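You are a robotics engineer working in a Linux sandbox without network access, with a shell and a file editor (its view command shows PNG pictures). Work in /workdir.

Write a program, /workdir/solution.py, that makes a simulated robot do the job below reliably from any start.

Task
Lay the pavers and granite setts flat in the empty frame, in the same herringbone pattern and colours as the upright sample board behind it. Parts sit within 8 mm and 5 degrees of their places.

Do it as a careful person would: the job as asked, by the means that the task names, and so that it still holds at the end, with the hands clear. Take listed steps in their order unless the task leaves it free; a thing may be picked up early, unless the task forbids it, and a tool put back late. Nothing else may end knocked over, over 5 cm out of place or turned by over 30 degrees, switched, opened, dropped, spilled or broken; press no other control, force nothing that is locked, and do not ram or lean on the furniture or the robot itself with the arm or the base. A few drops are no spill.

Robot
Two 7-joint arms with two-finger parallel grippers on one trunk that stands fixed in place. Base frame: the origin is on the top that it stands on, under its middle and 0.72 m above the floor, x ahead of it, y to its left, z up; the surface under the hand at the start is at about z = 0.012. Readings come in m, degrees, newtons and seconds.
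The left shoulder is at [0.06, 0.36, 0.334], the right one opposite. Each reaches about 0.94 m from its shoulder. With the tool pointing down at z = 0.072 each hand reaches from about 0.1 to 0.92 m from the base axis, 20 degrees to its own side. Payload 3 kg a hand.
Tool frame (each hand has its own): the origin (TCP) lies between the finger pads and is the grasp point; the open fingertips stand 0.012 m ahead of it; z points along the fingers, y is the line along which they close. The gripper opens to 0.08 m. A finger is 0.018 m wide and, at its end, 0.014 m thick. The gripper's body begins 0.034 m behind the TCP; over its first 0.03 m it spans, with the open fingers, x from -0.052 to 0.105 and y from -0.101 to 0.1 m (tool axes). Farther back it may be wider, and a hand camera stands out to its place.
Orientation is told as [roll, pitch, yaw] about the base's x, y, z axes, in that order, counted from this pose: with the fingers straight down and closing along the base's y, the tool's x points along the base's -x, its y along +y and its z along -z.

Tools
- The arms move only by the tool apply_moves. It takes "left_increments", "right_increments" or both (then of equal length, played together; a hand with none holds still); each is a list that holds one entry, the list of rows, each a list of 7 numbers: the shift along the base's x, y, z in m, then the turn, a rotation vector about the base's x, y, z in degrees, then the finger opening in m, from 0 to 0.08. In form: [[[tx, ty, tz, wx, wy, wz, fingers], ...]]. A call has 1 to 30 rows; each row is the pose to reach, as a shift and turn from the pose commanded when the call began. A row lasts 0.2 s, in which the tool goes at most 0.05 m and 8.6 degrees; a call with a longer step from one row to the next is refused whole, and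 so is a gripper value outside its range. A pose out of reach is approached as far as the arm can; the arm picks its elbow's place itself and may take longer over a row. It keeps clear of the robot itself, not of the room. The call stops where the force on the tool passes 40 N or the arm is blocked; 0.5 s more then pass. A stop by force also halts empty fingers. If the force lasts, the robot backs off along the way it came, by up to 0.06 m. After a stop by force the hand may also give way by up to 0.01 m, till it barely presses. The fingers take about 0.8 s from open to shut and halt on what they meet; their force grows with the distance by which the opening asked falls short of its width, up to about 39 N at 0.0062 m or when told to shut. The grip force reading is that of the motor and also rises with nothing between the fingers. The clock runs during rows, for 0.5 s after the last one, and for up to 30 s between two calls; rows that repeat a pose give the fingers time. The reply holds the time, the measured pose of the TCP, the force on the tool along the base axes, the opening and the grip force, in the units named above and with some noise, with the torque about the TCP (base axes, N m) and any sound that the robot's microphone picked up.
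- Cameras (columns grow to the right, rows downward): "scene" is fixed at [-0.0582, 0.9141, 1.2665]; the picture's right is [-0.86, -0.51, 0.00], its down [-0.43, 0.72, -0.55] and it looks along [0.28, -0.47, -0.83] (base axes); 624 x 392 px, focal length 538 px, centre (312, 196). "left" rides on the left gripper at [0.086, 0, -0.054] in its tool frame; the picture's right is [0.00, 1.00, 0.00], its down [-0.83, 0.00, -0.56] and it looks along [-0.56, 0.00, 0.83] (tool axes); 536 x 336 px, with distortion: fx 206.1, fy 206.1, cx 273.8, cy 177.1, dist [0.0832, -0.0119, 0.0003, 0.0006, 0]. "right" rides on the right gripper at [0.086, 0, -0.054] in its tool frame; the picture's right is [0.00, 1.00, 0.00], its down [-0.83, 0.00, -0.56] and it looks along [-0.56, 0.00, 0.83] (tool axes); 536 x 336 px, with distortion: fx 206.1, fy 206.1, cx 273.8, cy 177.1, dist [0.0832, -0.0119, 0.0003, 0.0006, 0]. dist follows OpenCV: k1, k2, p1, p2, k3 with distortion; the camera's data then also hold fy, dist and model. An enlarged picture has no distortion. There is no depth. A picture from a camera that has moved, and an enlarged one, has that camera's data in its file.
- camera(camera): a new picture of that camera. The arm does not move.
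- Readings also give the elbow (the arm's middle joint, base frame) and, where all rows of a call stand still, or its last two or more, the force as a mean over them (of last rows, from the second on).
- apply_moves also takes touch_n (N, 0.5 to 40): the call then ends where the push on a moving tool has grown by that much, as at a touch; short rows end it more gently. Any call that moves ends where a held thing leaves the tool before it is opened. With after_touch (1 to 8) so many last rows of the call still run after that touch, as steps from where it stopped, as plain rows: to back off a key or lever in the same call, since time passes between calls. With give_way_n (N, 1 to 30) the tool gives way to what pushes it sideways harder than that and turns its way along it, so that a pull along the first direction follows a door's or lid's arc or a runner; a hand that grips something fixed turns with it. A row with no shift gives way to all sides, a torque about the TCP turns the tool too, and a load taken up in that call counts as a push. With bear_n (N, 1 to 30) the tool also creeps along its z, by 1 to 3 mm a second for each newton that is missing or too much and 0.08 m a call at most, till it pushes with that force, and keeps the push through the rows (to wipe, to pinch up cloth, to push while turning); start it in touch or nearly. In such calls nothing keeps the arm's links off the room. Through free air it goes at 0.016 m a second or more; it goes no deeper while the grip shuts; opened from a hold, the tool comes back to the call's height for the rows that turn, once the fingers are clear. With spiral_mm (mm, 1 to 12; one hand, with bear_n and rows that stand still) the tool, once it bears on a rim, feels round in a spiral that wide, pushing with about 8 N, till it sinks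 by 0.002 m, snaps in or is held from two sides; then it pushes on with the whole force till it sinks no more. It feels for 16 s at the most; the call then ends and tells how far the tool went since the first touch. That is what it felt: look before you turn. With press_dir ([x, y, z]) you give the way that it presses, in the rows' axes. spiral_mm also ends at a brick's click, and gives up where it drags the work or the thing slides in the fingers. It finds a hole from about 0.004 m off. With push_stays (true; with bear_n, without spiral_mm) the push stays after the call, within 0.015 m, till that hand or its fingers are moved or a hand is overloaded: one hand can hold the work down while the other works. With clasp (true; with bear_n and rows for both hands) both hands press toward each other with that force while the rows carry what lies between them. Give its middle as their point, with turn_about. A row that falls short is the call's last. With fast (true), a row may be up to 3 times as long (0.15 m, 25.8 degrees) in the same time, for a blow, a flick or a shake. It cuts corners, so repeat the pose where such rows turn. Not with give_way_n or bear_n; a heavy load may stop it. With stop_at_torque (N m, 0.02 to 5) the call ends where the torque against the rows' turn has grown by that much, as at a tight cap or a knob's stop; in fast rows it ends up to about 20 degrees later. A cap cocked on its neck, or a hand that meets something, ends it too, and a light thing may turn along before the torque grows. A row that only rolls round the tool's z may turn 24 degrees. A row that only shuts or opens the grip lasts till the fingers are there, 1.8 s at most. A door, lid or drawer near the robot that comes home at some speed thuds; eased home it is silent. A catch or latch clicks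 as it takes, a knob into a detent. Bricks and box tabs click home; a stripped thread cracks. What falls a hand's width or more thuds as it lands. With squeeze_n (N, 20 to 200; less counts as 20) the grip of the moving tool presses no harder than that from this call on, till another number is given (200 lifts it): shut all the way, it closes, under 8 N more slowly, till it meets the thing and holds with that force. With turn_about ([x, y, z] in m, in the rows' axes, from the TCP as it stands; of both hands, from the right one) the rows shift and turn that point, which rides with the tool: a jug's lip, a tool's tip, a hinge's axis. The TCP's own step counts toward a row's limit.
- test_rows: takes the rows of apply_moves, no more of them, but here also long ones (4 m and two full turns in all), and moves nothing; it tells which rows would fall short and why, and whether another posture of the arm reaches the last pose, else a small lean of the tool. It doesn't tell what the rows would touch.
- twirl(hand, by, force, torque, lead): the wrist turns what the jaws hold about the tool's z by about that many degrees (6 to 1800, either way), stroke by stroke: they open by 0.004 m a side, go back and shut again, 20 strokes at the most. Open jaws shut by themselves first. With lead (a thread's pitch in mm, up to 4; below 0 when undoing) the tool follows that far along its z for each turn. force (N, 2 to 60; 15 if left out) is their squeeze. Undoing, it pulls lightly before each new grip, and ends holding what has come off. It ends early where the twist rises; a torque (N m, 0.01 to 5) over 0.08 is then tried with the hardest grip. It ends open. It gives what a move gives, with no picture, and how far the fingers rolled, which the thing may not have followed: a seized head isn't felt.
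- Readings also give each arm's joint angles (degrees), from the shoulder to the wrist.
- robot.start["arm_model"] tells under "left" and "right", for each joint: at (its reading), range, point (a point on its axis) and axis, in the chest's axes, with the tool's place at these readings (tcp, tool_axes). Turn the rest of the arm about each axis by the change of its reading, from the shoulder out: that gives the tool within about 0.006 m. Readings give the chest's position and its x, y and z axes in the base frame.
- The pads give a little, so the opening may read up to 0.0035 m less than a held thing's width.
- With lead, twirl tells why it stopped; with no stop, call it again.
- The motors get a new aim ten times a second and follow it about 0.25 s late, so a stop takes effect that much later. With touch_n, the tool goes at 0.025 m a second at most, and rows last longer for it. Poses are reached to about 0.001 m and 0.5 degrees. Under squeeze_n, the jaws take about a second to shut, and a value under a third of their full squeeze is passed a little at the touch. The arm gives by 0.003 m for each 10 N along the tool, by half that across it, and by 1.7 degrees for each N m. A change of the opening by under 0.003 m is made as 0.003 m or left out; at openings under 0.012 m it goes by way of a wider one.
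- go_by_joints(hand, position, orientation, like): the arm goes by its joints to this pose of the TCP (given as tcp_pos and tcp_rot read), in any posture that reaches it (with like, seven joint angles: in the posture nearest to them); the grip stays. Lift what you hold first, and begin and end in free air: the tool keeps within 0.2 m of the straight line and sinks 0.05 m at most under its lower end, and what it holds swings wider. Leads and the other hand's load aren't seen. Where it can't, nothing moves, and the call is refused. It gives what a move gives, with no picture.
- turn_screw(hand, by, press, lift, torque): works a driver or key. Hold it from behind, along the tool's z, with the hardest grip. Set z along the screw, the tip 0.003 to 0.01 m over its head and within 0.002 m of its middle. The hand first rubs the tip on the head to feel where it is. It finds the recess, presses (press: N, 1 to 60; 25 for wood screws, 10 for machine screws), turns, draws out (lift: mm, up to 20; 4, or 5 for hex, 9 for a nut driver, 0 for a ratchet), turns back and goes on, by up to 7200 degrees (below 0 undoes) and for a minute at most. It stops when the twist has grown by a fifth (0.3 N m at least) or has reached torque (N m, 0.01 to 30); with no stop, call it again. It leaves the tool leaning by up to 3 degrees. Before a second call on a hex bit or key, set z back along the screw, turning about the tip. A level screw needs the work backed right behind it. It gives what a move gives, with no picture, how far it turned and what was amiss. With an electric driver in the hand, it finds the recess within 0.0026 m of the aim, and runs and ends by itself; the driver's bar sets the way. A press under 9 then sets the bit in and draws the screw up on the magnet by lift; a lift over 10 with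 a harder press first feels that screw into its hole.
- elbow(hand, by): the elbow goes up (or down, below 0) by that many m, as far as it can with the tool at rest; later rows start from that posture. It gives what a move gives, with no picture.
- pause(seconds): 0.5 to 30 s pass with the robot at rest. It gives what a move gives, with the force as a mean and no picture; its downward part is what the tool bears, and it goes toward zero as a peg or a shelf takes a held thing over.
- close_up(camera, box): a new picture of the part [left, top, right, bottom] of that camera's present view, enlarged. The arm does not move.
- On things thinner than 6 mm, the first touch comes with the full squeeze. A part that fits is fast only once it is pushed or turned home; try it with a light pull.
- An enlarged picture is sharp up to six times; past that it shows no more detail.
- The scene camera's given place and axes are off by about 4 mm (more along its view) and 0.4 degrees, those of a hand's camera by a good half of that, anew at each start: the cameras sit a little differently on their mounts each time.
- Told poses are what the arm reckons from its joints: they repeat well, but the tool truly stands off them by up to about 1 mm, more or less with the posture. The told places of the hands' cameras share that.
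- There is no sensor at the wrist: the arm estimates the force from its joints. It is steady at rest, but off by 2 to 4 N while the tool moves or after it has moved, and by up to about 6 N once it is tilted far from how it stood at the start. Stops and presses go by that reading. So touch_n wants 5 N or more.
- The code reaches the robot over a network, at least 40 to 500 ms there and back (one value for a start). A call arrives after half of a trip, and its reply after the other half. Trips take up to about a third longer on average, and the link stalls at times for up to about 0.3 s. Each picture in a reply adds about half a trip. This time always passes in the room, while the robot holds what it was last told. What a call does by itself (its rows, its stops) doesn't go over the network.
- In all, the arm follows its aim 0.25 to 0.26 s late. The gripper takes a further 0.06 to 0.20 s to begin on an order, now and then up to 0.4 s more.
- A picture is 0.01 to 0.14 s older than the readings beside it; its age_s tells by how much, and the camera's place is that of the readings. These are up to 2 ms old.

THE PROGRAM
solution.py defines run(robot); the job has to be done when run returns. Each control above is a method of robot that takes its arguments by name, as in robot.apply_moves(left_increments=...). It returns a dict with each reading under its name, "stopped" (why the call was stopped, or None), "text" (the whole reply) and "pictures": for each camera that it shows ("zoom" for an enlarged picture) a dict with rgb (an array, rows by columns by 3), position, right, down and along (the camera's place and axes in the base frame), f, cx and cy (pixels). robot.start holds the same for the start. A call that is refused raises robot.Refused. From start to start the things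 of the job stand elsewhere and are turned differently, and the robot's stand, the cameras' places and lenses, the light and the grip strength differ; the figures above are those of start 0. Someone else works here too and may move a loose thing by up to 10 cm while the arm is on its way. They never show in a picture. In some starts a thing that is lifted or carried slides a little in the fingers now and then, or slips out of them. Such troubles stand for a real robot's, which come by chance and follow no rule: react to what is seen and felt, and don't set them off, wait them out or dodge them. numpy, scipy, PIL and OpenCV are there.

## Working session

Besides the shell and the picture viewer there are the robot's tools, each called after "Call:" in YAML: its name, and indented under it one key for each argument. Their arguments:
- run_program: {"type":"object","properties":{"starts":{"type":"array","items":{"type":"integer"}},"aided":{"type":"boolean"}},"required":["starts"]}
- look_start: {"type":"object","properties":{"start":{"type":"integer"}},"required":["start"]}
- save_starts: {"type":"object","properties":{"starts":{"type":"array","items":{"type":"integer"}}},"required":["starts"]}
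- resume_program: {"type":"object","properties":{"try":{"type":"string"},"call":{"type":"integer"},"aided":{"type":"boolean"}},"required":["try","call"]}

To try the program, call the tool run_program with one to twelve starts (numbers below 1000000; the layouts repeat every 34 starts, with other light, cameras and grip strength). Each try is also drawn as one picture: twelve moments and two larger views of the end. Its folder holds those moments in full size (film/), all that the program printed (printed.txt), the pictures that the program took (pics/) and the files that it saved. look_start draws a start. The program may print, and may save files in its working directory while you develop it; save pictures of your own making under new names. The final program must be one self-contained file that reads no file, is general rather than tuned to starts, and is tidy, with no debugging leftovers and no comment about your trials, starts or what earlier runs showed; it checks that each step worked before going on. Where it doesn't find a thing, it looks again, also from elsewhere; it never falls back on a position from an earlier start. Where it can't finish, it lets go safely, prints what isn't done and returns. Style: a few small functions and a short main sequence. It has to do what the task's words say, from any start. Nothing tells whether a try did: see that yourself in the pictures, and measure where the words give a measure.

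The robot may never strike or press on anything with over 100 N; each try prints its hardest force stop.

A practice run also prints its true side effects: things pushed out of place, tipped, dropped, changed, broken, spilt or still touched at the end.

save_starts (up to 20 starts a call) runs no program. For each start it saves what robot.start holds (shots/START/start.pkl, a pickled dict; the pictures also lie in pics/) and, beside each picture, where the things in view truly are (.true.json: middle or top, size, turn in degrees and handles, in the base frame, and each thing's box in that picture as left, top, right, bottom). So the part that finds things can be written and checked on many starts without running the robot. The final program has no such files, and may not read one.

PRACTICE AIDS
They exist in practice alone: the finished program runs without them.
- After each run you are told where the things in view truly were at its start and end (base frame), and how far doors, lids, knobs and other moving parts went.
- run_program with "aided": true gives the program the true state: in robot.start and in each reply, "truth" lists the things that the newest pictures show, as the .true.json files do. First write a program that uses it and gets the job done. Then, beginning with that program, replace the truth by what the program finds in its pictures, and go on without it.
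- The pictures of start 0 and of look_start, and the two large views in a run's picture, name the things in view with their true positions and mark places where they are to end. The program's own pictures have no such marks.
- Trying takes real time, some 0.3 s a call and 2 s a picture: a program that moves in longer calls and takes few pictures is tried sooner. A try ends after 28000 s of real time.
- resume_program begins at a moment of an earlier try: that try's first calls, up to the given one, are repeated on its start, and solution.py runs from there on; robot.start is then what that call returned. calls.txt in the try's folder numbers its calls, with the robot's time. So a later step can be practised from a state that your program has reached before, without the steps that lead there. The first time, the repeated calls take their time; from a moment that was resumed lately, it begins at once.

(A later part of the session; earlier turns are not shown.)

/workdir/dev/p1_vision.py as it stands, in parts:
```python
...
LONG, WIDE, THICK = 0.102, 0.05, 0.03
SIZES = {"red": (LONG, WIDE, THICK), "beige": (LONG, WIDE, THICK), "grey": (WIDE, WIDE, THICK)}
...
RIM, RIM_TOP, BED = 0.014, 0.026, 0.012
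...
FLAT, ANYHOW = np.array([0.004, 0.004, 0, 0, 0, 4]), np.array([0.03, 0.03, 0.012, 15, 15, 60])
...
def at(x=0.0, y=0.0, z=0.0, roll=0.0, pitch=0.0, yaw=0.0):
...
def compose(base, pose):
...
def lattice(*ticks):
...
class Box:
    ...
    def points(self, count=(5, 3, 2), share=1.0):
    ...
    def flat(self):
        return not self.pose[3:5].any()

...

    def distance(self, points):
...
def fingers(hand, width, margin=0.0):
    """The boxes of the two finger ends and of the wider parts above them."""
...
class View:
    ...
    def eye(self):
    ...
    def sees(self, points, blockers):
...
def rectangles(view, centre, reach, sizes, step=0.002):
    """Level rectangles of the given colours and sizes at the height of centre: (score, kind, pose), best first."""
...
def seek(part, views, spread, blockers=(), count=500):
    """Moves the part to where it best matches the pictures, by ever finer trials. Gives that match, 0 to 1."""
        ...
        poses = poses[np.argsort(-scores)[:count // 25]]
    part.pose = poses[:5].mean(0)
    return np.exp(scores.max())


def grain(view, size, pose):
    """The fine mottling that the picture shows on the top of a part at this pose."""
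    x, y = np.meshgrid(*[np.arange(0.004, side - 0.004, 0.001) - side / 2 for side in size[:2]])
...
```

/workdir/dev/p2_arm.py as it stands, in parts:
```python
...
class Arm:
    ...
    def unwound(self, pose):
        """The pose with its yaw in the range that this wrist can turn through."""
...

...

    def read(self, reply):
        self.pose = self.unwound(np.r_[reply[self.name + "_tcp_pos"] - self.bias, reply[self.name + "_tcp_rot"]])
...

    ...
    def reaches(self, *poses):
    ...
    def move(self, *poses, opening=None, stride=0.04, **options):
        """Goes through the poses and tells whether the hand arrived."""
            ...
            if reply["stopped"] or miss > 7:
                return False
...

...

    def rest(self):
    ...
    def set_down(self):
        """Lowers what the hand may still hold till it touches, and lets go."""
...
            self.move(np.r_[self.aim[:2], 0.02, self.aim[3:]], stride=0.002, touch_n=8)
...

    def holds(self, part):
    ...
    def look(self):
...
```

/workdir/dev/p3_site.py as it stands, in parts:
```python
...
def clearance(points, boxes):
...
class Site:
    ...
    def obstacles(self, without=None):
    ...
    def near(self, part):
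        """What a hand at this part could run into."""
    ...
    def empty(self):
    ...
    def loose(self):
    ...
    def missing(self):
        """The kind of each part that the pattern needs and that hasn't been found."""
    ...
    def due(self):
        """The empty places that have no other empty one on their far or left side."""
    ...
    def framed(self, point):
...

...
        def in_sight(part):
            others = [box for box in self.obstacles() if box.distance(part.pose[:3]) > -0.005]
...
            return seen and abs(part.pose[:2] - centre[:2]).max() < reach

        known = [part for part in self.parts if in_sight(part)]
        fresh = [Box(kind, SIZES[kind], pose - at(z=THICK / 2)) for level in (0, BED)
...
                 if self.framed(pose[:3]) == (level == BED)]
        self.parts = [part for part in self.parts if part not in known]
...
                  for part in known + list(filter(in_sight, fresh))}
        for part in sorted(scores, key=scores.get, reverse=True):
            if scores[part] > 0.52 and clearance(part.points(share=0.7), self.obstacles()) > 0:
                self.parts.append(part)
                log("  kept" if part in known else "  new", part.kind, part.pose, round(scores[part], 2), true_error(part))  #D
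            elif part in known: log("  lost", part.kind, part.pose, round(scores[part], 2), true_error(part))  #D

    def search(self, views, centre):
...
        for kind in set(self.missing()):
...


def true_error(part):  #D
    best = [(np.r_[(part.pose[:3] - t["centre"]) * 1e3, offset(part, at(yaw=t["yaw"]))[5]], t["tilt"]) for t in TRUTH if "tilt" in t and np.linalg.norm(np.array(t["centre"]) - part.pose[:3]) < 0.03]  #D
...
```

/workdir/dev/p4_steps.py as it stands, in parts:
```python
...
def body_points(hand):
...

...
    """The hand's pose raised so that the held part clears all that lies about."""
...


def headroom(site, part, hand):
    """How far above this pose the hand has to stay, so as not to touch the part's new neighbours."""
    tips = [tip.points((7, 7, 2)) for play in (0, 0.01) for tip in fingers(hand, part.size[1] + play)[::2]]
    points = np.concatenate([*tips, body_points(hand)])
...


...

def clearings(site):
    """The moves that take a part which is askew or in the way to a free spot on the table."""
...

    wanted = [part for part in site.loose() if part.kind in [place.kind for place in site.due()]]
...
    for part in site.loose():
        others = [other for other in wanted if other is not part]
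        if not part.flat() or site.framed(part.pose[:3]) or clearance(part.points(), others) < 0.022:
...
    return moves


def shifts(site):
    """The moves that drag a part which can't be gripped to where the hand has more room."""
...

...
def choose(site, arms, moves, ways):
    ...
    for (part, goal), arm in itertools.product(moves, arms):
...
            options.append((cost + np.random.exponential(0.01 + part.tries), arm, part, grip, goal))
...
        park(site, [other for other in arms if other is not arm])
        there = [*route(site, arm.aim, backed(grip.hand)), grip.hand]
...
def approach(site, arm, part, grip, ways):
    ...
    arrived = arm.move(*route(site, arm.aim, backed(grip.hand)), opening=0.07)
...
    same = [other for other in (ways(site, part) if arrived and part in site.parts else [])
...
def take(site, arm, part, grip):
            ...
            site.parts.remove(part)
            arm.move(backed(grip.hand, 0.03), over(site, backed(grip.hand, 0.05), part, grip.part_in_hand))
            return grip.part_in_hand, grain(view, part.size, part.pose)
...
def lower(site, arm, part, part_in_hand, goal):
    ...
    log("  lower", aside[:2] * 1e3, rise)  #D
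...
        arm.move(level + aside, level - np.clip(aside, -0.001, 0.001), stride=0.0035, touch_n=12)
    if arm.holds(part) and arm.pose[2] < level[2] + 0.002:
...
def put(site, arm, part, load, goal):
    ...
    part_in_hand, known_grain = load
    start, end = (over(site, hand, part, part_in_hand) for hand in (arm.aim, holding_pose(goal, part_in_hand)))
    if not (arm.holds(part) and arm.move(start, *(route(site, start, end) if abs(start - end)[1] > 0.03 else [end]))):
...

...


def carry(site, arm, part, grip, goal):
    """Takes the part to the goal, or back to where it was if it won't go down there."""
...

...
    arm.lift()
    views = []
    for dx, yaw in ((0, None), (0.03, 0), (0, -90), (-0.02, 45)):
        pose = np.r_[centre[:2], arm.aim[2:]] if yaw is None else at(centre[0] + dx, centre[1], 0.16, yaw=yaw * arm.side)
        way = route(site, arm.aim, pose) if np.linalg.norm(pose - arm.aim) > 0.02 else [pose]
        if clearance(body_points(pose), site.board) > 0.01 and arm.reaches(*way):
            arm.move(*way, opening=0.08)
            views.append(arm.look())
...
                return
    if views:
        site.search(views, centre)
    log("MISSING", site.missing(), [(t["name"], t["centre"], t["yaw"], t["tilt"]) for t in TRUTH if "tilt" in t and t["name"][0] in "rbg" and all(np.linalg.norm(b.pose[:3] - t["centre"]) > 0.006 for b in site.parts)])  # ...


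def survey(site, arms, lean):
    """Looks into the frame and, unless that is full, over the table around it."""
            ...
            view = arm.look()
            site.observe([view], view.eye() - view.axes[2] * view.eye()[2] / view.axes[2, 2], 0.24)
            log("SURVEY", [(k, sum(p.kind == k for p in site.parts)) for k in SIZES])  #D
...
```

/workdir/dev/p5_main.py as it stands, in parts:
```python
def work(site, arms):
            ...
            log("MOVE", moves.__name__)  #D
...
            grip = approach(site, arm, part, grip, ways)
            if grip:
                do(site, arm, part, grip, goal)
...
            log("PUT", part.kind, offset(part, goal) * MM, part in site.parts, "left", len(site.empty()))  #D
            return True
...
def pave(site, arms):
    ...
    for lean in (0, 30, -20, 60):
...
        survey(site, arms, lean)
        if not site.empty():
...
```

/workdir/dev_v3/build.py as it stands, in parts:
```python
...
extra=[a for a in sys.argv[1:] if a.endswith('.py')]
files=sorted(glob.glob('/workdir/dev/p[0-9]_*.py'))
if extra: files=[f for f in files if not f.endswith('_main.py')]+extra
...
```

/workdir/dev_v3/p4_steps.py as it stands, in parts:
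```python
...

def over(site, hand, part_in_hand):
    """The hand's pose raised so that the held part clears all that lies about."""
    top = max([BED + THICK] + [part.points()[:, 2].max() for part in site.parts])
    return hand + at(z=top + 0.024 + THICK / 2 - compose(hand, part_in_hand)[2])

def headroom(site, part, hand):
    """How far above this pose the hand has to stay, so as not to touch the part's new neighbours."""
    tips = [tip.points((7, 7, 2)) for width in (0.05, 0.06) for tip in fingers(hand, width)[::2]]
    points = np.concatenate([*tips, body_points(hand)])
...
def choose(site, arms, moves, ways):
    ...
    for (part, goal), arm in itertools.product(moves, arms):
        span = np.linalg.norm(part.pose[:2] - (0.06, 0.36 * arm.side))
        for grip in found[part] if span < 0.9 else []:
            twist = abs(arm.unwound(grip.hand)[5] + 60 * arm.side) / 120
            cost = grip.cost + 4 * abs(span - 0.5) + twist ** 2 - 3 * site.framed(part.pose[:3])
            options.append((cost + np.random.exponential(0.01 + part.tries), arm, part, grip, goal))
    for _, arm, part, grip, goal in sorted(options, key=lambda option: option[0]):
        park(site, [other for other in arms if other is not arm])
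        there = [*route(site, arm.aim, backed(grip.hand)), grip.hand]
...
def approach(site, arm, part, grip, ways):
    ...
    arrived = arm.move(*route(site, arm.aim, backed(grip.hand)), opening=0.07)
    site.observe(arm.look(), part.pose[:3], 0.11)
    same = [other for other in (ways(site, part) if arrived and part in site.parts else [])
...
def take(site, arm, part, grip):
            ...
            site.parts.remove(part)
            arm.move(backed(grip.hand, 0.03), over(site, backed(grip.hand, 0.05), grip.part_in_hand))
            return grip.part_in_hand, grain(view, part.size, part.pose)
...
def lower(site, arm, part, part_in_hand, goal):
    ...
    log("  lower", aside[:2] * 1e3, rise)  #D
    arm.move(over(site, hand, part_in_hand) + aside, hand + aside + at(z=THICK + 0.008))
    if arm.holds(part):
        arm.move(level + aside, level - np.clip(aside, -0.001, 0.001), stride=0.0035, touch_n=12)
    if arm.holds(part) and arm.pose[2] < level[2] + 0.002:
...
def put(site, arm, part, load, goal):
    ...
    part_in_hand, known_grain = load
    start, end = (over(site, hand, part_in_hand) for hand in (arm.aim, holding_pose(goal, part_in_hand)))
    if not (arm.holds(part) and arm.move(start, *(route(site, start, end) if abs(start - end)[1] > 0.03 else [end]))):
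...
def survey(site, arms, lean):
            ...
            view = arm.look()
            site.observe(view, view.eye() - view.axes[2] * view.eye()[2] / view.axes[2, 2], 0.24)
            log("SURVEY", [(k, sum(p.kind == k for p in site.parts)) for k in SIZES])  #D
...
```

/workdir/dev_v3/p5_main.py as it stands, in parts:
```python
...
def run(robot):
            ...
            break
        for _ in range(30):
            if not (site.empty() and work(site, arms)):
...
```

```bash
cd /workdir
cat > tmp/ed.py <<'E'
def sub(p,a,b):
    s=open(p).read(); assert s.count(a)==1,(p,a,s.count(a)); open(p,'w').write(s.replace(a,b))
def between(p,a,b,new):
    s=open(p).read(); i=s.index(a); j=s.index(b,i) if b else len(s); open(p,'w').write(s[:i]+new+s[j:])
P1,P2,P3,P4,P5=['/workdir/dev/'+n for n in('p1_vision.py','p2_arm.py','p3_site.py','p4_steps.py','p5_main.py')]
E
cd tmp && python3 - <<'E'
from ed import *
sub(P1,'''        return not self.pose[3:5].any()
''','''        return not self.pose[3:5].any()

    def on_edge(self):
        return self.size[2] > THICK
''')
sub(P2,'''                return False
        return True
''','''                return False
        return miss < 2

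    def lift(self, height=0.13):
        """Raises the hand straight up or, where the arm is too folded for that, along the fingers."""
        if not self.move(np.r_[self.aim[:2], max(self.aim[2], height), self.aim[3:]]):
            self.move(compose(self.aim, at(z=0.06)))
''')
sub(P2,'self.width > 0.045','self.width > 0.025')
between(P3,'    def observe(','def true_error','''    def observe(self, views, centre, reach):
        """Checks the known parts around centre against the pictures and adds those that are new in the last one."""
        def in_sight(part):
            others = [box for box in self.obstacles() if box.distance(part.pose[:3]) > -0.005]
            seen = views[-1].sees(part.points()[1::2], others).mean() > 0.75
            return seen and abs(part.pose[:2] - centre[:2]).max() < reach

        known = [part for part in self.parts if in_sight(part)]
        fresh = [Box(kind, SIZES[kind], pose - at(z=THICK / 2)) for level in (0, BED)
                 for _, kind, pose in rectangles(views[-1], np.r_[centre[:2], level + THICK], reach, SIZES)
                 if self.framed(pose[:3]) == (level == BED)]
        self.parts = [part for part in self.parts if part not in known]
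        tall = [part for part in known if not part.flat()]
        scores = {part: seek(part, views, FLAT, self.obstacles() + [box for box in tall if box is not part]) + 0.1 * (part in known)
                  for part in known + list(filter(in_sight, fresh))}
        for part in sorted(scores, key=scores.get, reverse=True):
            if scores[part] > 0.52 and clearance(part.points(share=0.7), self.obstacles()) > 0:
                self.parts.append(part)
                log("  kept" if part in known else "  new", part.kind, part.pose, round(scores[part], 2), true_error(part))  #D
            elif part in known: log("  lost", part.kind, part.pose, round(scores[part], 2), true_error(part))  #D

    def search(self, views, centre):
        """Looks around centre for missing parts that lean on something, lie on top of it or stand on edge."""
        for kind in set(self.missing()):
            guesses = [Box(kind, size, at(*centre[:2], 0.04)) for size in (SIZES[kind], np.take(SIZES[kind], [0, 2, 1]))]
            scores = [seek(part, views, ANYHOW, self.near(part), 10000) for part in guesses]
            for part, score in zip(guesses, scores): log("  SEARCH", kind, part.size[2], part.pose, round(score, 2), true_error(part))  #D
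            if max(scores) > 0.52:
                self.parts.append(guesses[np.argmax(scores)])


''')
sub(P4,'''    top = max([BED + THICK] + [part.points()[:, 2].max() for part in site.parts])
    return hand + at(z=top + 0.024 + THICK / 2 - compose(hand, part_in_hand)[2])''','''    top = max([BED + THICK] + [other.points()[:, 2].max() for other in site.parts])
    return hand + at(z=top + 0.024 + part.size[2] / 2 - compose(hand, part_in_hand)[2])''')
sub(P4,'def over(site, hand, part_in_hand):','def over(site, hand, part, part_in_hand):')
sub(P4,'over(site, backed(grip.hand, 0.05), grip.part_in_hand)','over(site, backed(grip.hand, 0.05), part, grip.part_in_hand)')
sub(P4,'''    arm.move(over(site, hand, part_in_hand) + aside, hand + aside + at(z=THICK + 0.008))
    if arm.holds(part):
''','''    if arm.move(over(site, hand, part, part_in_hand) + aside, hand + aside + at(z=THICK + 0.008), touch_n=12):
''')
sub(P4,'(over(site, hand, part_in_hand) for hand in','(over(site, hand, part, part_in_hand) for hand in')
sub(P4,'for width in (0.05, 0.06) for tip in fingers(hand, width)[::2]]','for play in (0, 0.01) for tip in fingers(hand, part.size[1] + play)[::2]]')
between(P4,'def clearings(','def shifts(','''def clearings(site):
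    """The moves that take a part which is askew or in the way to a free spot on the table."""
    def room(part, spot):
        needed = Box(part.kind, (part.size[0], 0.14 if part.on_edge() else WIDE, part.size[2]), spot)
        free = clearance(needed.points((9, 9, 2)), site.obstacles(part))
        return min(free, 0.03) - 0.02 * np.linalg.norm((spot - part.pose)[:2])

    wanted = [part for part in site.loose() if part.kind in [place.kind for place in site.due()]]
    grid, moves = lattice(np.arange(-0.15, 0.1, 0.04), np.arange(-0.44, 0.45, 0.04), (0, 90)), []
    for part in site.loose():
        others = [other for other in wanted if other is not part]
        if not part.flat() or site.framed(part.pose[:3]) or clearance(part.points(), others) < 0.022:
            spots = [compose(site.frame.pose, at(x, y, part.size[2] / 2, yaw=yaw)) for x, y, yaw in grid]
            spots = sorted((spot for spot in spots if not site.framed(spot[:3])), key=lambda spot: -room(part, spot))
            moves += [(part, spot) for spot in spots[:4] if room(part, spot) > 0]
    return moves


''')
sub(P4,'''        span = np.linalg.norm(part.pose[:2] - (0.06, 0.36 * arm.side))
        for grip in found[part] if span < 0.9 else []:
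            twist = abs(arm.unwound(grip.hand)[5] + 60 * arm.side) / 120
            cost = grip.cost + 4 * abs(span - 0.5) + twist ** 2 - 3 * site.framed(part.pose[:3])
            options.append((cost + np.random.exponential(0.01 + part.tries), arm, part, grip, goal))
''','''        for grip in found[part]:
            cost = grip.cost + arm.strain(grip.hand) - 3 * site.framed(part.pose[:3])
            options.append((cost + np.random.exponential(0.01 + part.tries), arm, part, grip, goal))
''')
sub(P4,'''    for _, arm, part, grip, goal in sorted(options, key=lambda option: option[0]):
''','''    for _, arm, part, grip, goal in sorted((option for option in options if option[0] < 40), key=lambda option: option[0]):
''')
sub(P2,'''    def read(self, reply):''','''    def strain(self, pose):
        """How awkward the pose is for this arm: twisted, folded or stretched."""
        span = np.linalg.norm(compose(pose, at(z=0.21))[:2] - (0.06, 0.36 * self.side))
        twist = (self.unwound(pose)[5] + 60 * self.side) / 120
        return twist ** 2 + 4 * abs(span - 0.5) + 100 * max(0.28 - span, 0) + 400 * max(span - 0.8, 0)

    def read(self, reply):''')
sub(P4,'site.observe(arm.look(), part.pose[:3], 0.11)','site.observe([arm.look()], part.pose[:3], 0.11)')
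sub(P4,'site.observe(view, view.eye()','site.observe([view], view.eye()')
sub(P4,'''            part.pose = pose
            site.parts.append(part)
            return
''','''            part.pose = pose
            site.parts.append(part)
            if part.on_edge() and pose is goal:
                topple(arm)
            return
''')
sub(P4,'''def carry(''','''def topple(arm):
    """Tips the part that stands between the open fingers over onto its face."""
    arm.move(arm.aim + at(z=0.006), opening=0.08)
    arm.move(compose(arm.aim, at(y=0.058)), stride=0.003, touch_n=15)


def carry(''')
between(P4,'def check(','def survey(','''def check(site, arm, centre, expected):
    """Lifts the hand and looks at centre; if an expected part is gone, from other sides too."""
    arm.lift()
    views = []
    for dx, yaw in ((0, None), (0.03, 0), (0, -90), (-0.02, 45)):
        pose = np.r_[centre[:2], arm.aim[2:]] if yaw is None else at(centre[0] + dx, centre[1], 0.16, yaw=yaw * arm.side)
        way = route(site, arm.aim, pose) if np.linalg.norm(pose - arm.aim) > 0.02 else [pose]
        if clearance(body_points(pose), site.board) > 0.01 and arm.reaches(*way):
            arm.move(*way, opening=0.08)
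            views.append(arm.look())
            site.observe(views, centre, 0.13)
            if expected <= set(site.parts):
                return
    if views:
        site.search(views, centre)
    log("MISSING", site.missing(), [(t["name"], t["centre"], t["yaw"], t["tilt"]) for t in TRUTH if "tilt" in t and t["name"][0] in "rbg" and all(np.linalg.norm(b.pose[:3] - t["centre"]) > 0.006 for b in site.parts)])  #D


''')
between(P5,'            missing, grip =','            log("PUT"','''            expected, origin = set(site.parts), part.pose
            grip = approach(site, arm, part, grip, ways)
            if grip:
                do(site, arm, part, grip, goal)
            check(site, arm, arm.aim, expected)
            for spot in (origin, goal) if grip else ():
                if site.framed(spot[:3]) and np.linalg.norm((spot - arm.aim)[:2]) > 0.1:
                    check(site, arm, spot, set(site.parts))
''')
between(P5,'        for _ in range(30):','        survey(site, arms, lean)','''        left = [len(site.empty())]
        while left[-1] and len(left) - np.argmin(left) < 10 and work(site, arms):
            left.append(len(site.empty()))
''')
sub(P5,'            arm.move(np.r_[arm.aim[:2], max(arm.aim[2], 0.13), arm.aim[3:]])\n','            arm.lift()\n')
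E
cd /workdir && sed -i 's/over(site, hand, load\[0\])/over(site, hand, part, load[0])/' tmp/inject.txt && cat dev/p5_main.py tmp/inject.txt > dev/t_inject.py && python3 dev/build.py dev/t_inject.py && python3 -m pyflakes solution.py 2>&1 | head; grep -n "MISSING\|picture" runs/017_start1/log.txt | grep -B6 MISSING | head -12;  grep -n "MISSING\|picture" runs/017_start6/log.txt | grep -B4 MISSING | head -24
```

```text
946 lines
python3.13: No module named pyflakes
167:  picture 31
173:  picture 32
178:  picture 33
180:  picture 34
182:  picture 35
184:  picture 36
187:MISSING ['beige'] [('beige paver', [0.47, -0.065, 0.037], -13.0, 90)]
504:  picture 79
510:  picture 80
516:  picture 81
521:  picture 82
528:MISSING ['grey'] [('granite sett', [0.372, -0.184, 0.037], 170.0, 90)]
--
650:  picture 100
657:  picture 101
664:  picture 102
670:  picture 103
678:MISSING ['grey'] [('granite sett', [0.372, -0.149, 0.037], 94.0, 90)]
--
690:  picture 105
696:  picture 106
702:  picture 107
707:  picture 108
714:MISSING [] [('granite sett', [0.372, -0.149, 0.037], 94.0, 90)]
--
1283:  picture 179
1289:  picture 180
1298:  picture 181
1305:  picture 182
1313:MISSING ['grey'] [('granite sett', [0.372, -0.147, 0.037], 125.0, 90), ('red paver', [0.496, -0.356, 0.025], 73.0, 90)]
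--
```

```bash
cd /workdir && ls && ls dev tmp | head -100 && wc -l dev/*.py
```

```text
dev
dev_v1
dev_v2
dev_v3
pics
runs
shots
solution.py
start0
tmp
dev:
build.py
p1_vision.py
p2_arm.py
p3_site.py
p4_steps.py
p5_main.py
t_drag.py
t_drag2.py
t_inject.py
t_rel.py
t_stuck.py

tmp:
a.py
b.py
c1.py
c2.py
c3.py
c3a.txt
c3b.txt
c4.py
c5.py
c6.pkl
c6.py
c7.py
c7_0.pkl
c7_1.pkl
c8.py
c9.py
c9_0.pkl
c9_1.pkl
col.pkl
d.py
det.npy
ed.py
inject.txt
lay.py
lk.py
m1.png
m2.png
mk.py
mont.py
ov.py
rep.sh
s1.py
s2.py
s3.py
s4.py
s5.py
s6.py
s7.py
t1.py
t2.py
t3.py
t4.py
t5.py
u.py
vis.py
   37 dev/build.py
  294 dev/p1_vision.py
   89 dev/p2_arm.py
  141 dev/p3_site.py
  333 dev/p4_steps.py
   52 dev/p5_main.py
   19 dev/t_drag.py
   28 dev/t_drag2.py
   66 dev/t_inject.py
   37 dev/t_rel.py
   18 dev/t_stuck.py
 1114 total
```

```bash
cd /workdir && cat dev/p1_vision.py
```

```text
"""Lays pavers and setts in the frame, in the pattern of the sample board.

A pose is [x, y, z, roll, pitch, yaw] in metres and degrees. In a hand's own axes,
x points away from its camera, y along the line of the jaws and z up the fingers.
"""
import itertools
from collections import Counter, namedtuple

import cv2
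import numpy as np
from scipy.ndimage import gaussian_filter1d
from scipy.optimize import least_squares, linear_sum_assignment, minimize
from scipy.spatial.transform import Rotation

LONG, WIDE, THICK = 0.102, 0.05, 0.03
SIZES = {"red": (LONG, WIDE, THICK), "beige": (LONG, WIDE, THICK), "grey": (WIDE, WIDE, THICK)}
GRID, CELL = (4, 7), 0.052
OPENING = np.multiply(GRID, CELL)
RIM, RIM_TOP, BED = 0.014, 0.026, 0.012
TIP, DEPTH = 0.0125, 0.017
FLAT, ANYHOW = np.array([0.004, 0.004, 0, 0, 0, 4]), np.array([0.03, 0.03, 0.012, 15, 15, 60])
BOARD = np.array([0.256, 0, 0.137, 0, -55, 0])
SNUG, SNUG_SHIFT, RIM_GAP = (0.9846, 0.9885), (0.0008, 0.0005), 0.0024


# ---------------------------------------------------------------- geometry

def turn(pose):
    return Rotation.from_euler("xyz", pose[3:], degrees=True)


def at(x=0.0, y=0.0, z=0.0, roll=0.0, pitch=0.0, yaw=0.0):
    return np.array([x, y, z, roll, pitch, yaw], float)


def placed(pose, points):
    return pose[:3] + points @ turn(pose).as_matrix().T


def local(pose, points):
    return (points - pose[:3]) @ turn(pose).as_matrix()


def compose(base, pose):
    return np.r_[placed(base, pose[:3]), (turn(base) * turn(pose)).as_euler("xyz", degrees=True)]


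def relative(base, pose):
    return np.r_[local(base, pose[:3]), (turn(base).inv() * turn(pose)).as_euler("xyz", degrees=True)]


def lattice(*ticks):
    return np.array(list(itertools.product(*ticks)), float)


class Box:
    def __init__(self, kind, size, pose):
        self.kind, self.size, self.pose = kind, np.array(size, float), np.array(pose, float)
        self.tries = 0

    def points(self, count=(5, 3, 2), share=1.0):
        return placed(self.pose, lattice(*(np.linspace(-0.5, 0.5, n) for n in count)) * self.size * share)

    def moved(self, pose):
        return Box(self.kind, self.size, pose)

    def flat(self):
        return not self.pose[3:5].any()

    def on_edge(self):
        return self.size[2] > THICK

    def distance(self, points):
        out = abs(local(self.pose, points)) - self.size / 2
        return np.linalg.norm(np.maximum(out, 0), axis=-1) + np.minimum(out.max(-1), 0)

    def hides(self, eye, points):
        eye, half = local(self.pose, eye), self.size / 2 - 0.001
        cuts = np.sort(np.array([-half - eye, half - eye])[:, None] / (local(self.pose, points) - eye + 1e-12), 0)
        enter, leave = cuts[0].max(-1), cuts[1].min(-1)
        return (enter < leave) & (enter < 1) & (leave > 0)


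class Frame:
    """The frame, with its pose on the table under the middle of the bed."""

    def __init__(self, pose):
        self.pose = pose

    def rims(self):
        x, y = (OPENING + RIM) / 2
        return [Box("rim", size, compose(self.pose, at(side * dx, side * dy, RIM_TOP / 2))) for side in (-1, 1)
                for dx, dy, size in ((x, 0, (RIM, 2 * y + RIM, RIM_TOP)), (0, y, (2 * x + RIM, RIM, RIM_TOP)))]

    def edges(self, only_bed):
        """The edges of the rim's walls in short pieces: rows of start, end and the wall's normal."""
        up, rows = np.array([0, 0, 1.0]), []
        for out in np.array([[1, 0, 0], [0, 1, 0], [-1, 0, 0], [0, -1, 0]]):
            for grown, height, normal, side in ((0, BED + 0.0015, -out, -up), (0, RIM_TOP, -out, up),
                                                (2 * RIM, RIM_TOP, out, up)):
                size = np.r_[OPENING + grown, 0]
                along = np.cross(normal, side) * size
                ends = out * size / 2 + up * height + np.outer(np.linspace(-0.48, 0.48, round(abs(along).max() / 0.025)), along)
                rows += [[*a, *b, *normal] for a, b in zip(ends, ends[1:])]
        return np.array([row for row in rows if row[2] < RIM_TOP or not only_bed])


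def fingers(hand, width, margin=0.0):
    """The boxes of the two finger ends and of the wider parts above them."""
    return [Box("finger", np.add(size, 2 * margin), compose(hand, at(0, side * (width / 2 + out), z)))
            for side in (-1, 1) for size, out, z in (((0.018, 0.014, 0.02), 0.007, -0.002),
                                                     ((0.022, 0.03, 0.04), 0.019, 0.028))]


# ---------------------------------------------------------------- seeing

class View:
    """A hand camera's picture as lightness, warmth and greenness relative to the wooden table."""

    def __init__(self, picture, mount, bias, own):
        self.mount, self.own = mount, own
        self.axes = np.array([picture[k] for k in ("right", "down", "along")], float)
        self.place = picture["position"] - bias
        self.lens = np.array([[picture["f"], 0, picture["cx"] - 0.5], [0, picture["f"], picture["cy"] - 0.5], [0, 0, 1]])
        r, g, b = np.log(picture["rgb"].astype(np.float32) + 8).transpose(2, 0, 1)
        image = np.dstack([(r + g + b) / 3, r - b, 2 * g - r - b])
        wood = (image[..., 1] > 0.2) & (image[..., 1] < 0.7) & (abs(image[..., 2]) < 0.2)
        self.image = image - np.median(image[wood], axis=0)

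    def eye(self):
        return self.place + self.mount[:3] @ self.axes

    def matrix(self):
        fix = Rotation.from_rotvec(self.mount[3:]).as_matrix()
        return self.lens @ fix @ np.c_[self.axes, -self.axes @ self.eye()]

    def project(self, points):
        matrix = self.matrix()
        rays = points @ matrix[:, :3].T + matrix[:, 3]
        return rays[..., :2] / np.maximum(rays[..., 2:], 1e-3)

    def sample(self, pixels):
        table = pixels.reshape(-1, pixels.shape[-2], 2).astype(np.float32)
        colours = cv2.remap(self.image, table, None, cv2.INTER_LINEAR, borderMode=cv2.BORDER_REPLICATE)
        return colours.reshape(*pixels.shape[:-1], 3)

    def sees(self, points, blockers):
        pixels = self.project(points)
        clear = ((pixels > 4) & (pixels < np.subtract(self.image.shape[1::-1], 5))).all(-1)
        for box in [*self.own, *blockers]:
            clear &= ~box.hides(self.eye(), points)
        return clear


def looks_like(kind, colours):
    light, warm, green = np.moveaxis(colours, -1, 0)
    if kind == "red":
        return (green < -0.3) & (warm > 0.15)
    if kind == "grey":
        return (warm < -0.25) & (green < -0.04) & (abs(light + 0.2) < 0.58)
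    if kind == "beige":
        return (light > -0.2) & (abs(warm + 0.1) < 0.2) & (abs(green - 0.04) < 0.12)
    return abs(warm) < 0.3


def rectangles(view, centre, reach, sizes, step=0.002):
    """Level rectangles of the given colours and sizes at the height of centre: (score, kind, pose), best first."""
    n, rim = int(reach / step) + 30, 30
    mean, slope = np.full(11, 1 / 11, np.float32), np.float32([-0.5, -0.5, 0, 0.5, 0.5])
    found = []
    for yaw in range(-45, 45, 5):
        axes = turn(at(yaw=yaw)).as_matrix()
        grid = np.c_[axes[:, :2] * step, centre - axes @ [n * step, n * step, 0]]
        plan = cv2.warpPerspective(view.image, view.matrix() @ np.r_[grid, [[0, 0, 1]]], (2 * n + 1,) * 2,
                                   flags=cv2.WARP_INVERSE_MAP | cv2.INTER_LINEAR, borderMode=cv2.BORDER_REPLICATE)
        steps = [np.sqrt(cv2.sepFilter2D(plan, -1, *k) ** 2 @ np.float32([1, 1, 2])) for k in ((slope, mean), (mean, slope))]
        edges = [np.log((s + 0.005) / (s + 0.15)) for s in steps]
        for kind, size in sizes.items():
            tint = looks_like(kind, cv2.blur(plan, (3, 3))).astype(np.float32)
            for a, b in {(size[0], size[1]), (size[1], size[0])}:
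                outline = [np.roll(edges[axis], (-round(side * across / step), -round(t * along / step)), (1 - axis, axis))
                           for axis, (across, along) in enumerate(((a, b), (b, a))) for side in (-0.5, 0.5)
                           for t in (np.arange(round(along / 0.025)) + 0.5) / round(along / 0.025) - 0.5]
                cover = cv2.blur(tint, (int(a / step - 3) | 1, int(b / step - 3) | 1))
                score = np.exp(np.mean(outline, 0)) * cover ** 2
                peaks = (score == cv2.dilate(score, np.ones((9, 9)))) & (score > 0.35)
                found += [(score[row, col], kind, at(*grid @ [col, row, 1], yaw=yaw + 90 * (a != size[0])))
                          for row, col in np.argwhere(peaks[rim:-rim, rim:-rim]) + rim]
    best = []
    for candidate in sorted(found, key=lambda f: -f[0]):
        if all(np.linalg.norm((candidate[2] - other[2])[:3]) > 0.03 for other in best):
            best.append(candidate)
    return best


def trace(view, frame, edges, reach):
    """Seeks the frame's visible edges in the picture. Gives their middles, normals and lines (nan if not found)."""
    a, b = placed(frame.pose, edges[:, :3]), placed(frame.pose, edges[:, 3:6])
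    span = np.linalg.norm(view.eye() - a, axis=1)
    facing = (turn(frame.pose).apply(edges[:, 6:9]) * (view.eye() - a)).sum(1) / span
    keep = (facing > 0.25) & view.sees(a, frame.rims()) & view.sees(b, frame.rims())
    if not keep.any():
        return np.zeros((0, 3)), np.zeros((0, 2)), np.zeros(0)
    edges, a, b = edges[keep], view.project(a[keep]), view.project(b[keep])
    normal = (b - a) @ [[0, -1], [1, 0]] / np.linalg.norm(b - a, axis=1, keepdims=True)
    radius = np.clip(reach * view.lens[0, 0] / span[keep, None], 1.5, 12)
    offsets = np.arange(-16, 16.1, 0.5)
    strip = np.linspace(a, b, 16, axis=1)[:, :, None] + normal[:, None, None] * offsets[:, None]
    slope = gaussian_filter1d(view.sample(strip).mean(1), 1.6, axis=1, order=1)
    darkening = np.where(slope[..., 0] > 0, 0, np.sqrt(slope ** 2 @ [4, 4, 8]))
    low, mid, high = darkening[:, :-2], darkening[:, 1:-1], darkening[:, 2:]
    shift = offsets[1:-1] + 0.25 * (high - low) / (2 * mid - high - low + 1e-9)
    rank = np.where((mid > low) & (mid >= high) & (abs(shift) < 1.5 * radius), mid * np.exp(-(shift / radius) ** 2), 0)
    shift = np.where(rank.max(1) > 0.015, shift[np.arange(len(rank)), rank.argmax(1)], np.nan)
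    middles = (edges[:, :3] + edges[:, 3:6]) / 2
    return middles, normal, (view.project(placed(frame.pose, middles)) * normal).sum(1) + shift


def fit(frame, views, spread, reaches, only_bed, mount_spread=(0,) * 6):
    """Fits the frame's pose, and the camera's mount if asked, to the pictures. Gives the share of edges that agree."""
    spread, edges = np.r_[spread, mount_spread], frame.edges(only_bed)
    start, mount, free = frame.pose, views[0].mount.copy(), spread > 0

    def misses(change):
        full = np.zeros(12)
        full[free] = change * spread[free]
        frame.pose = compose(start, full[:6])
        views[0].mount[:] = mount + full[6:]
        return np.concatenate([(view.project(placed(frame.pose, middles)) * normal).sum(1) - line
                               for view, (middles, normal, line) in zip(views, traces)])

    change = np.zeros(free.sum())
    for reach in reaches:
        traces = [trace(view, frame, edges, reach) for view in views]
        soft = 200 * reach
        change = least_squares(lambda c: np.r_[np.arcsinh(np.nan_to_num(misses(c)) / soft) * soft / 0.4, c],
                               change, loss="soft_l1", xtol=1e-3, ftol=1e-3).x
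        agree = abs(misses(change)) < 1
    return agree.sum() / max(len(agree), 6)


def border(size, offsets):
    """Points by the outline of a box's top, by half side, place along it and offset outward."""
    along = np.linspace(-0.44, 0.44, 10).reshape(2, 5, 1, 1)
    return np.concatenate([(out + [0, 0, 1]) * size / 2 + along * np.cross(out, [0, 0, 1]) * size + np.outer(offsets, out)
                           for out in np.array([[1, 0, 0], [0, 1, 0], [-1, 0, 0], [0, -1, 0]])])


def likeness(view, part, poses, blur, weights):
    """How well the picture shows the outline and the colour of the part's top at each pose, as a logarithm."""
    points = border(part.size, [-0.009, -0.0015 - blur, 0.0005 + blur])
    turns = Rotation.from_euler("xyz", poses[:, 3:], degrees=True).as_matrix()
    colours = view.sample(view.project(points.reshape(-1, 3) @ turns.transpose(0, 2, 1) + poses[:, None, :3]))
    core, inside, outside = np.moveaxis(colours.reshape(len(poses), *points.shape).mean(2), 2, 0)
    step = np.sqrt((outside - inside) ** 2 @ [1, 1, 2])
    return np.log((step + 0.005) / (step + 0.15) * (0.15 + 0.85 * looks_like(part.kind, core))) @ weights


def seek(part, views, spread, blockers=(), count=500):
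    """Moves the part to where it best matches the pictures, by ever finer trials. Gives that match, 0 to 1."""
    middles = placed(part.pose, border(part.size, [0])[:, 2, 0])
    weights = np.array([view.sees(middles, blockers) for view in views]) + 0.02
    poses, rng = part.pose[None], np.random.default_rng(0)
    for scale in np.geomspace(1, 0.0003 / spread[0], 8):
        poses = np.r_[poses, rng.choice(poses, count) + rng.normal(size=(count, 6)) * spread * scale]
        blur = min(0.3 * spread[0] * scale, 0.004)
        scores = sum(likeness(view, part, poses, blur, w) for view, w in zip(views, weights / weights.sum()))
        scores -= sum(200 * np.maximum(0.012 - box.distance(poses[:, :3]), 0) for box in blockers)
        poses = poses[np.argsort(-scores)[:count // 25]]
    part.pose = poses[:5].mean(0)
    return np.exp(scores.max())


def grain(view, size, pose):
    """The fine mottling that the picture shows on the top of a part at this pose."""
    x, y = np.meshgrid(*[np.arange(0.004, side - 0.004, 0.001) - side / 2 for side in size[:2]])
    light = view.sample(view.project(placed(pose, np.dstack([x, y, 0 * x + size[2] / 2]))))[..., 0]
    fine = cv2.GaussianBlur(light, (0, 0), 0.8) - cv2.GaussianBlur(light, (0, 0), 3)
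    fine = np.tanh(fine / (2 * np.median(abs(fine)) + 1e-6))
    return fine / (np.linalg.norm(fine) + 1e-6)


def follow(view, size, pose, known_grain):
    """Finds where a part with this grain has slid to between the jaws. Gives its pose and how well it matches."""
    def slid(step):
        return compose(pose, at(step[0] / 1000, 0, step[1] / 1000, pitch=step[2]))

    def mismatch(step):
        return -(grain(view, size, slid(step)) * known_grain).sum() + 0.004 * np.linalg.norm(step)

    rough = min(lattice(np.arange(-7.5, 8, 1.5), np.arange(-15, 2, 1.5), np.arange(-20, 21, 2.5)), key=mismatch)
    best = minimize(mismatch, rough, method="Nelder-Mead",
                    options={"initial_simplex": rough + np.eye(4, 3), "xatol": 0.05, "fatol": 0.001})
    return slid(best.x), -best.fun
```

```bash
cd /workdir && cat dev/p2_arm.py
```

```text
# ---------------------------------------------------------------- moving

class Arm:
    def __init__(self, robot, name):
        self.robot, self.name, self.side = robot, name, 1 if name == "left" else -1
        self.mount, self.bias = np.zeros(6), np.zeros(3)
        self.home = at(0.36, 0.6 * self.side, 0.35)
        self.read(robot.start)
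        self.aim, self.opening = self.pose, 0.08

    def unwound(self, pose):
        """The pose with its yaw in the range that this wrist can turn through."""
        middle = -60 * self.side
        return np.r_[pose[:5], (pose[5] - middle + 180) % 360 - 180 + middle]

    def strain(self, pose):
        """How awkward the pose is for this arm: twisted, folded or stretched."""
        span = np.linalg.norm(compose(pose, at(z=0.21))[:2] - (0.06, 0.36 * self.side))
        twist = (self.unwound(pose)[5] + 60 * self.side) / 120
        return twist ** 2 + 4 * abs(span - 0.5) + 100 * max(0.28 - span, 0) + 400 * max(span - 0.8, 0)

    def read(self, reply):
        self.pose = self.unwound(np.r_[reply[self.name + "_tcp_pos"] - self.bias, reply[self.name + "_tcp_rot"]])
        self.width = reply[self.name + "_width"]

    def path(self, poses, stride, swing):
        poses, path = [self.aim, *map(self.unwound, poses)], []
        for a, b in zip(poses, poses[1:]):
            count = max(np.linalg.norm((b - a)[:3]) / stride, np.linalg.norm((b - a)[3:]) / swing)
            path += list(np.linspace(a, b, int(count) + 2)[1:])
        return path

    def rows(self, path):
        rows = [np.r_[(pose - self.aim)[:3], (turn(pose) * turn(self.aim).inv()).as_rotvec(degrees=True), self.opening]
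                for pose in path]
        return {self.name + "_increments": [np.array(rows).tolist()]}

    def reaches(self, *poses):
        return "fall short" not in self.robot.test_rows(**self.rows(self.path(poses, 2, 80)))["text"]

    def move(self, *poses, opening=None, stride=0.04, **options):
        """Goes through the poses and tells whether the hand arrived."""
        self.opening = self.opening if opening is None else min(opening, 0.08)
        path = self.path(poses, stride, 7.5)
        for first in range(0, len(path), 22):
            leg = path[first:first + 22]
            reply = self.robot.apply_moves(**self.rows(leg + leg[-1:]), **options)
            self.read(reply)
            log(" ", self.name, "to", leg[-1], round(self.opening, 4), "err", (self.pose - leg[-1]) * MM, "w", self.width, reply[self.name + "_contact_force"], (reply["stopped"] or "")[:90].replace("stopped in row", "STOP"), reply["clock"])  #D
            miss = (abs(self.pose - leg[-1]) / (0.0015, 0.0015, 0.0015, 1, 1, 1)).max()
            self.aim = self.pose if reply["stopped"] or miss > 1 else 0.8 * leg[-1] + 0.2 * self.pose
            if reply["stopped"] or miss > 7:
                return False
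        return miss < 2

    def lift(self, height=0.13):
        """Raises the hand straight up or, where the arm is too folded for that, along the fingers."""
        if not self.move(np.r_[self.aim[:2], max(self.aim[2], height), self.aim[3:]]):
            self.move(compose(self.aim, at(z=0.06)))

    def rest(self):
        """Takes up the home pose with the elbow in its usual place."""
        try:
            self.read(self.robot.go_by_joints(hand=self.name, position=self.home[:3].tolist(), orientation=[0, 0, 0],
                                              like=[-35, -35, 0, 145, 0, 70, 0]))
            self.aim = self.pose
        except self.robot.Refused:
            self.move(self.home)

    def release(self):
        """Opens the jaws a little; if something stops them, slightly higher up."""
        opening = self.width + 0.008
        return any(self.move(self.aim + at(z=rise), opening=opening) for rise in (0, 0.002, 0.002))

    def set_down(self):
        """Lowers what the hand may still hold till it touches, and lets go."""
        if self.opening == 0 and self.width > 0.025:
            self.move(np.r_[self.aim[:2], 0.02, self.aim[3:]], stride=0.002, touch_n=8)
            self.release()

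    def holds(self, part):
        return self.opening == 0 and abs(self.width - part.size[1]) < 0.004

    def look(self):
        reply = self.robot.close_up(camera=self.name, box=[0, 0, 536, 336])
        TRUTH[:] = reply.get("truth") or []; dump(self, reply); log("  picture", len(SHOTS) - 1)  #D
        return View(reply["pictures"]["zoom"], self.mount, self.bias, fingers(self.pose, self.width, 0.004))
```

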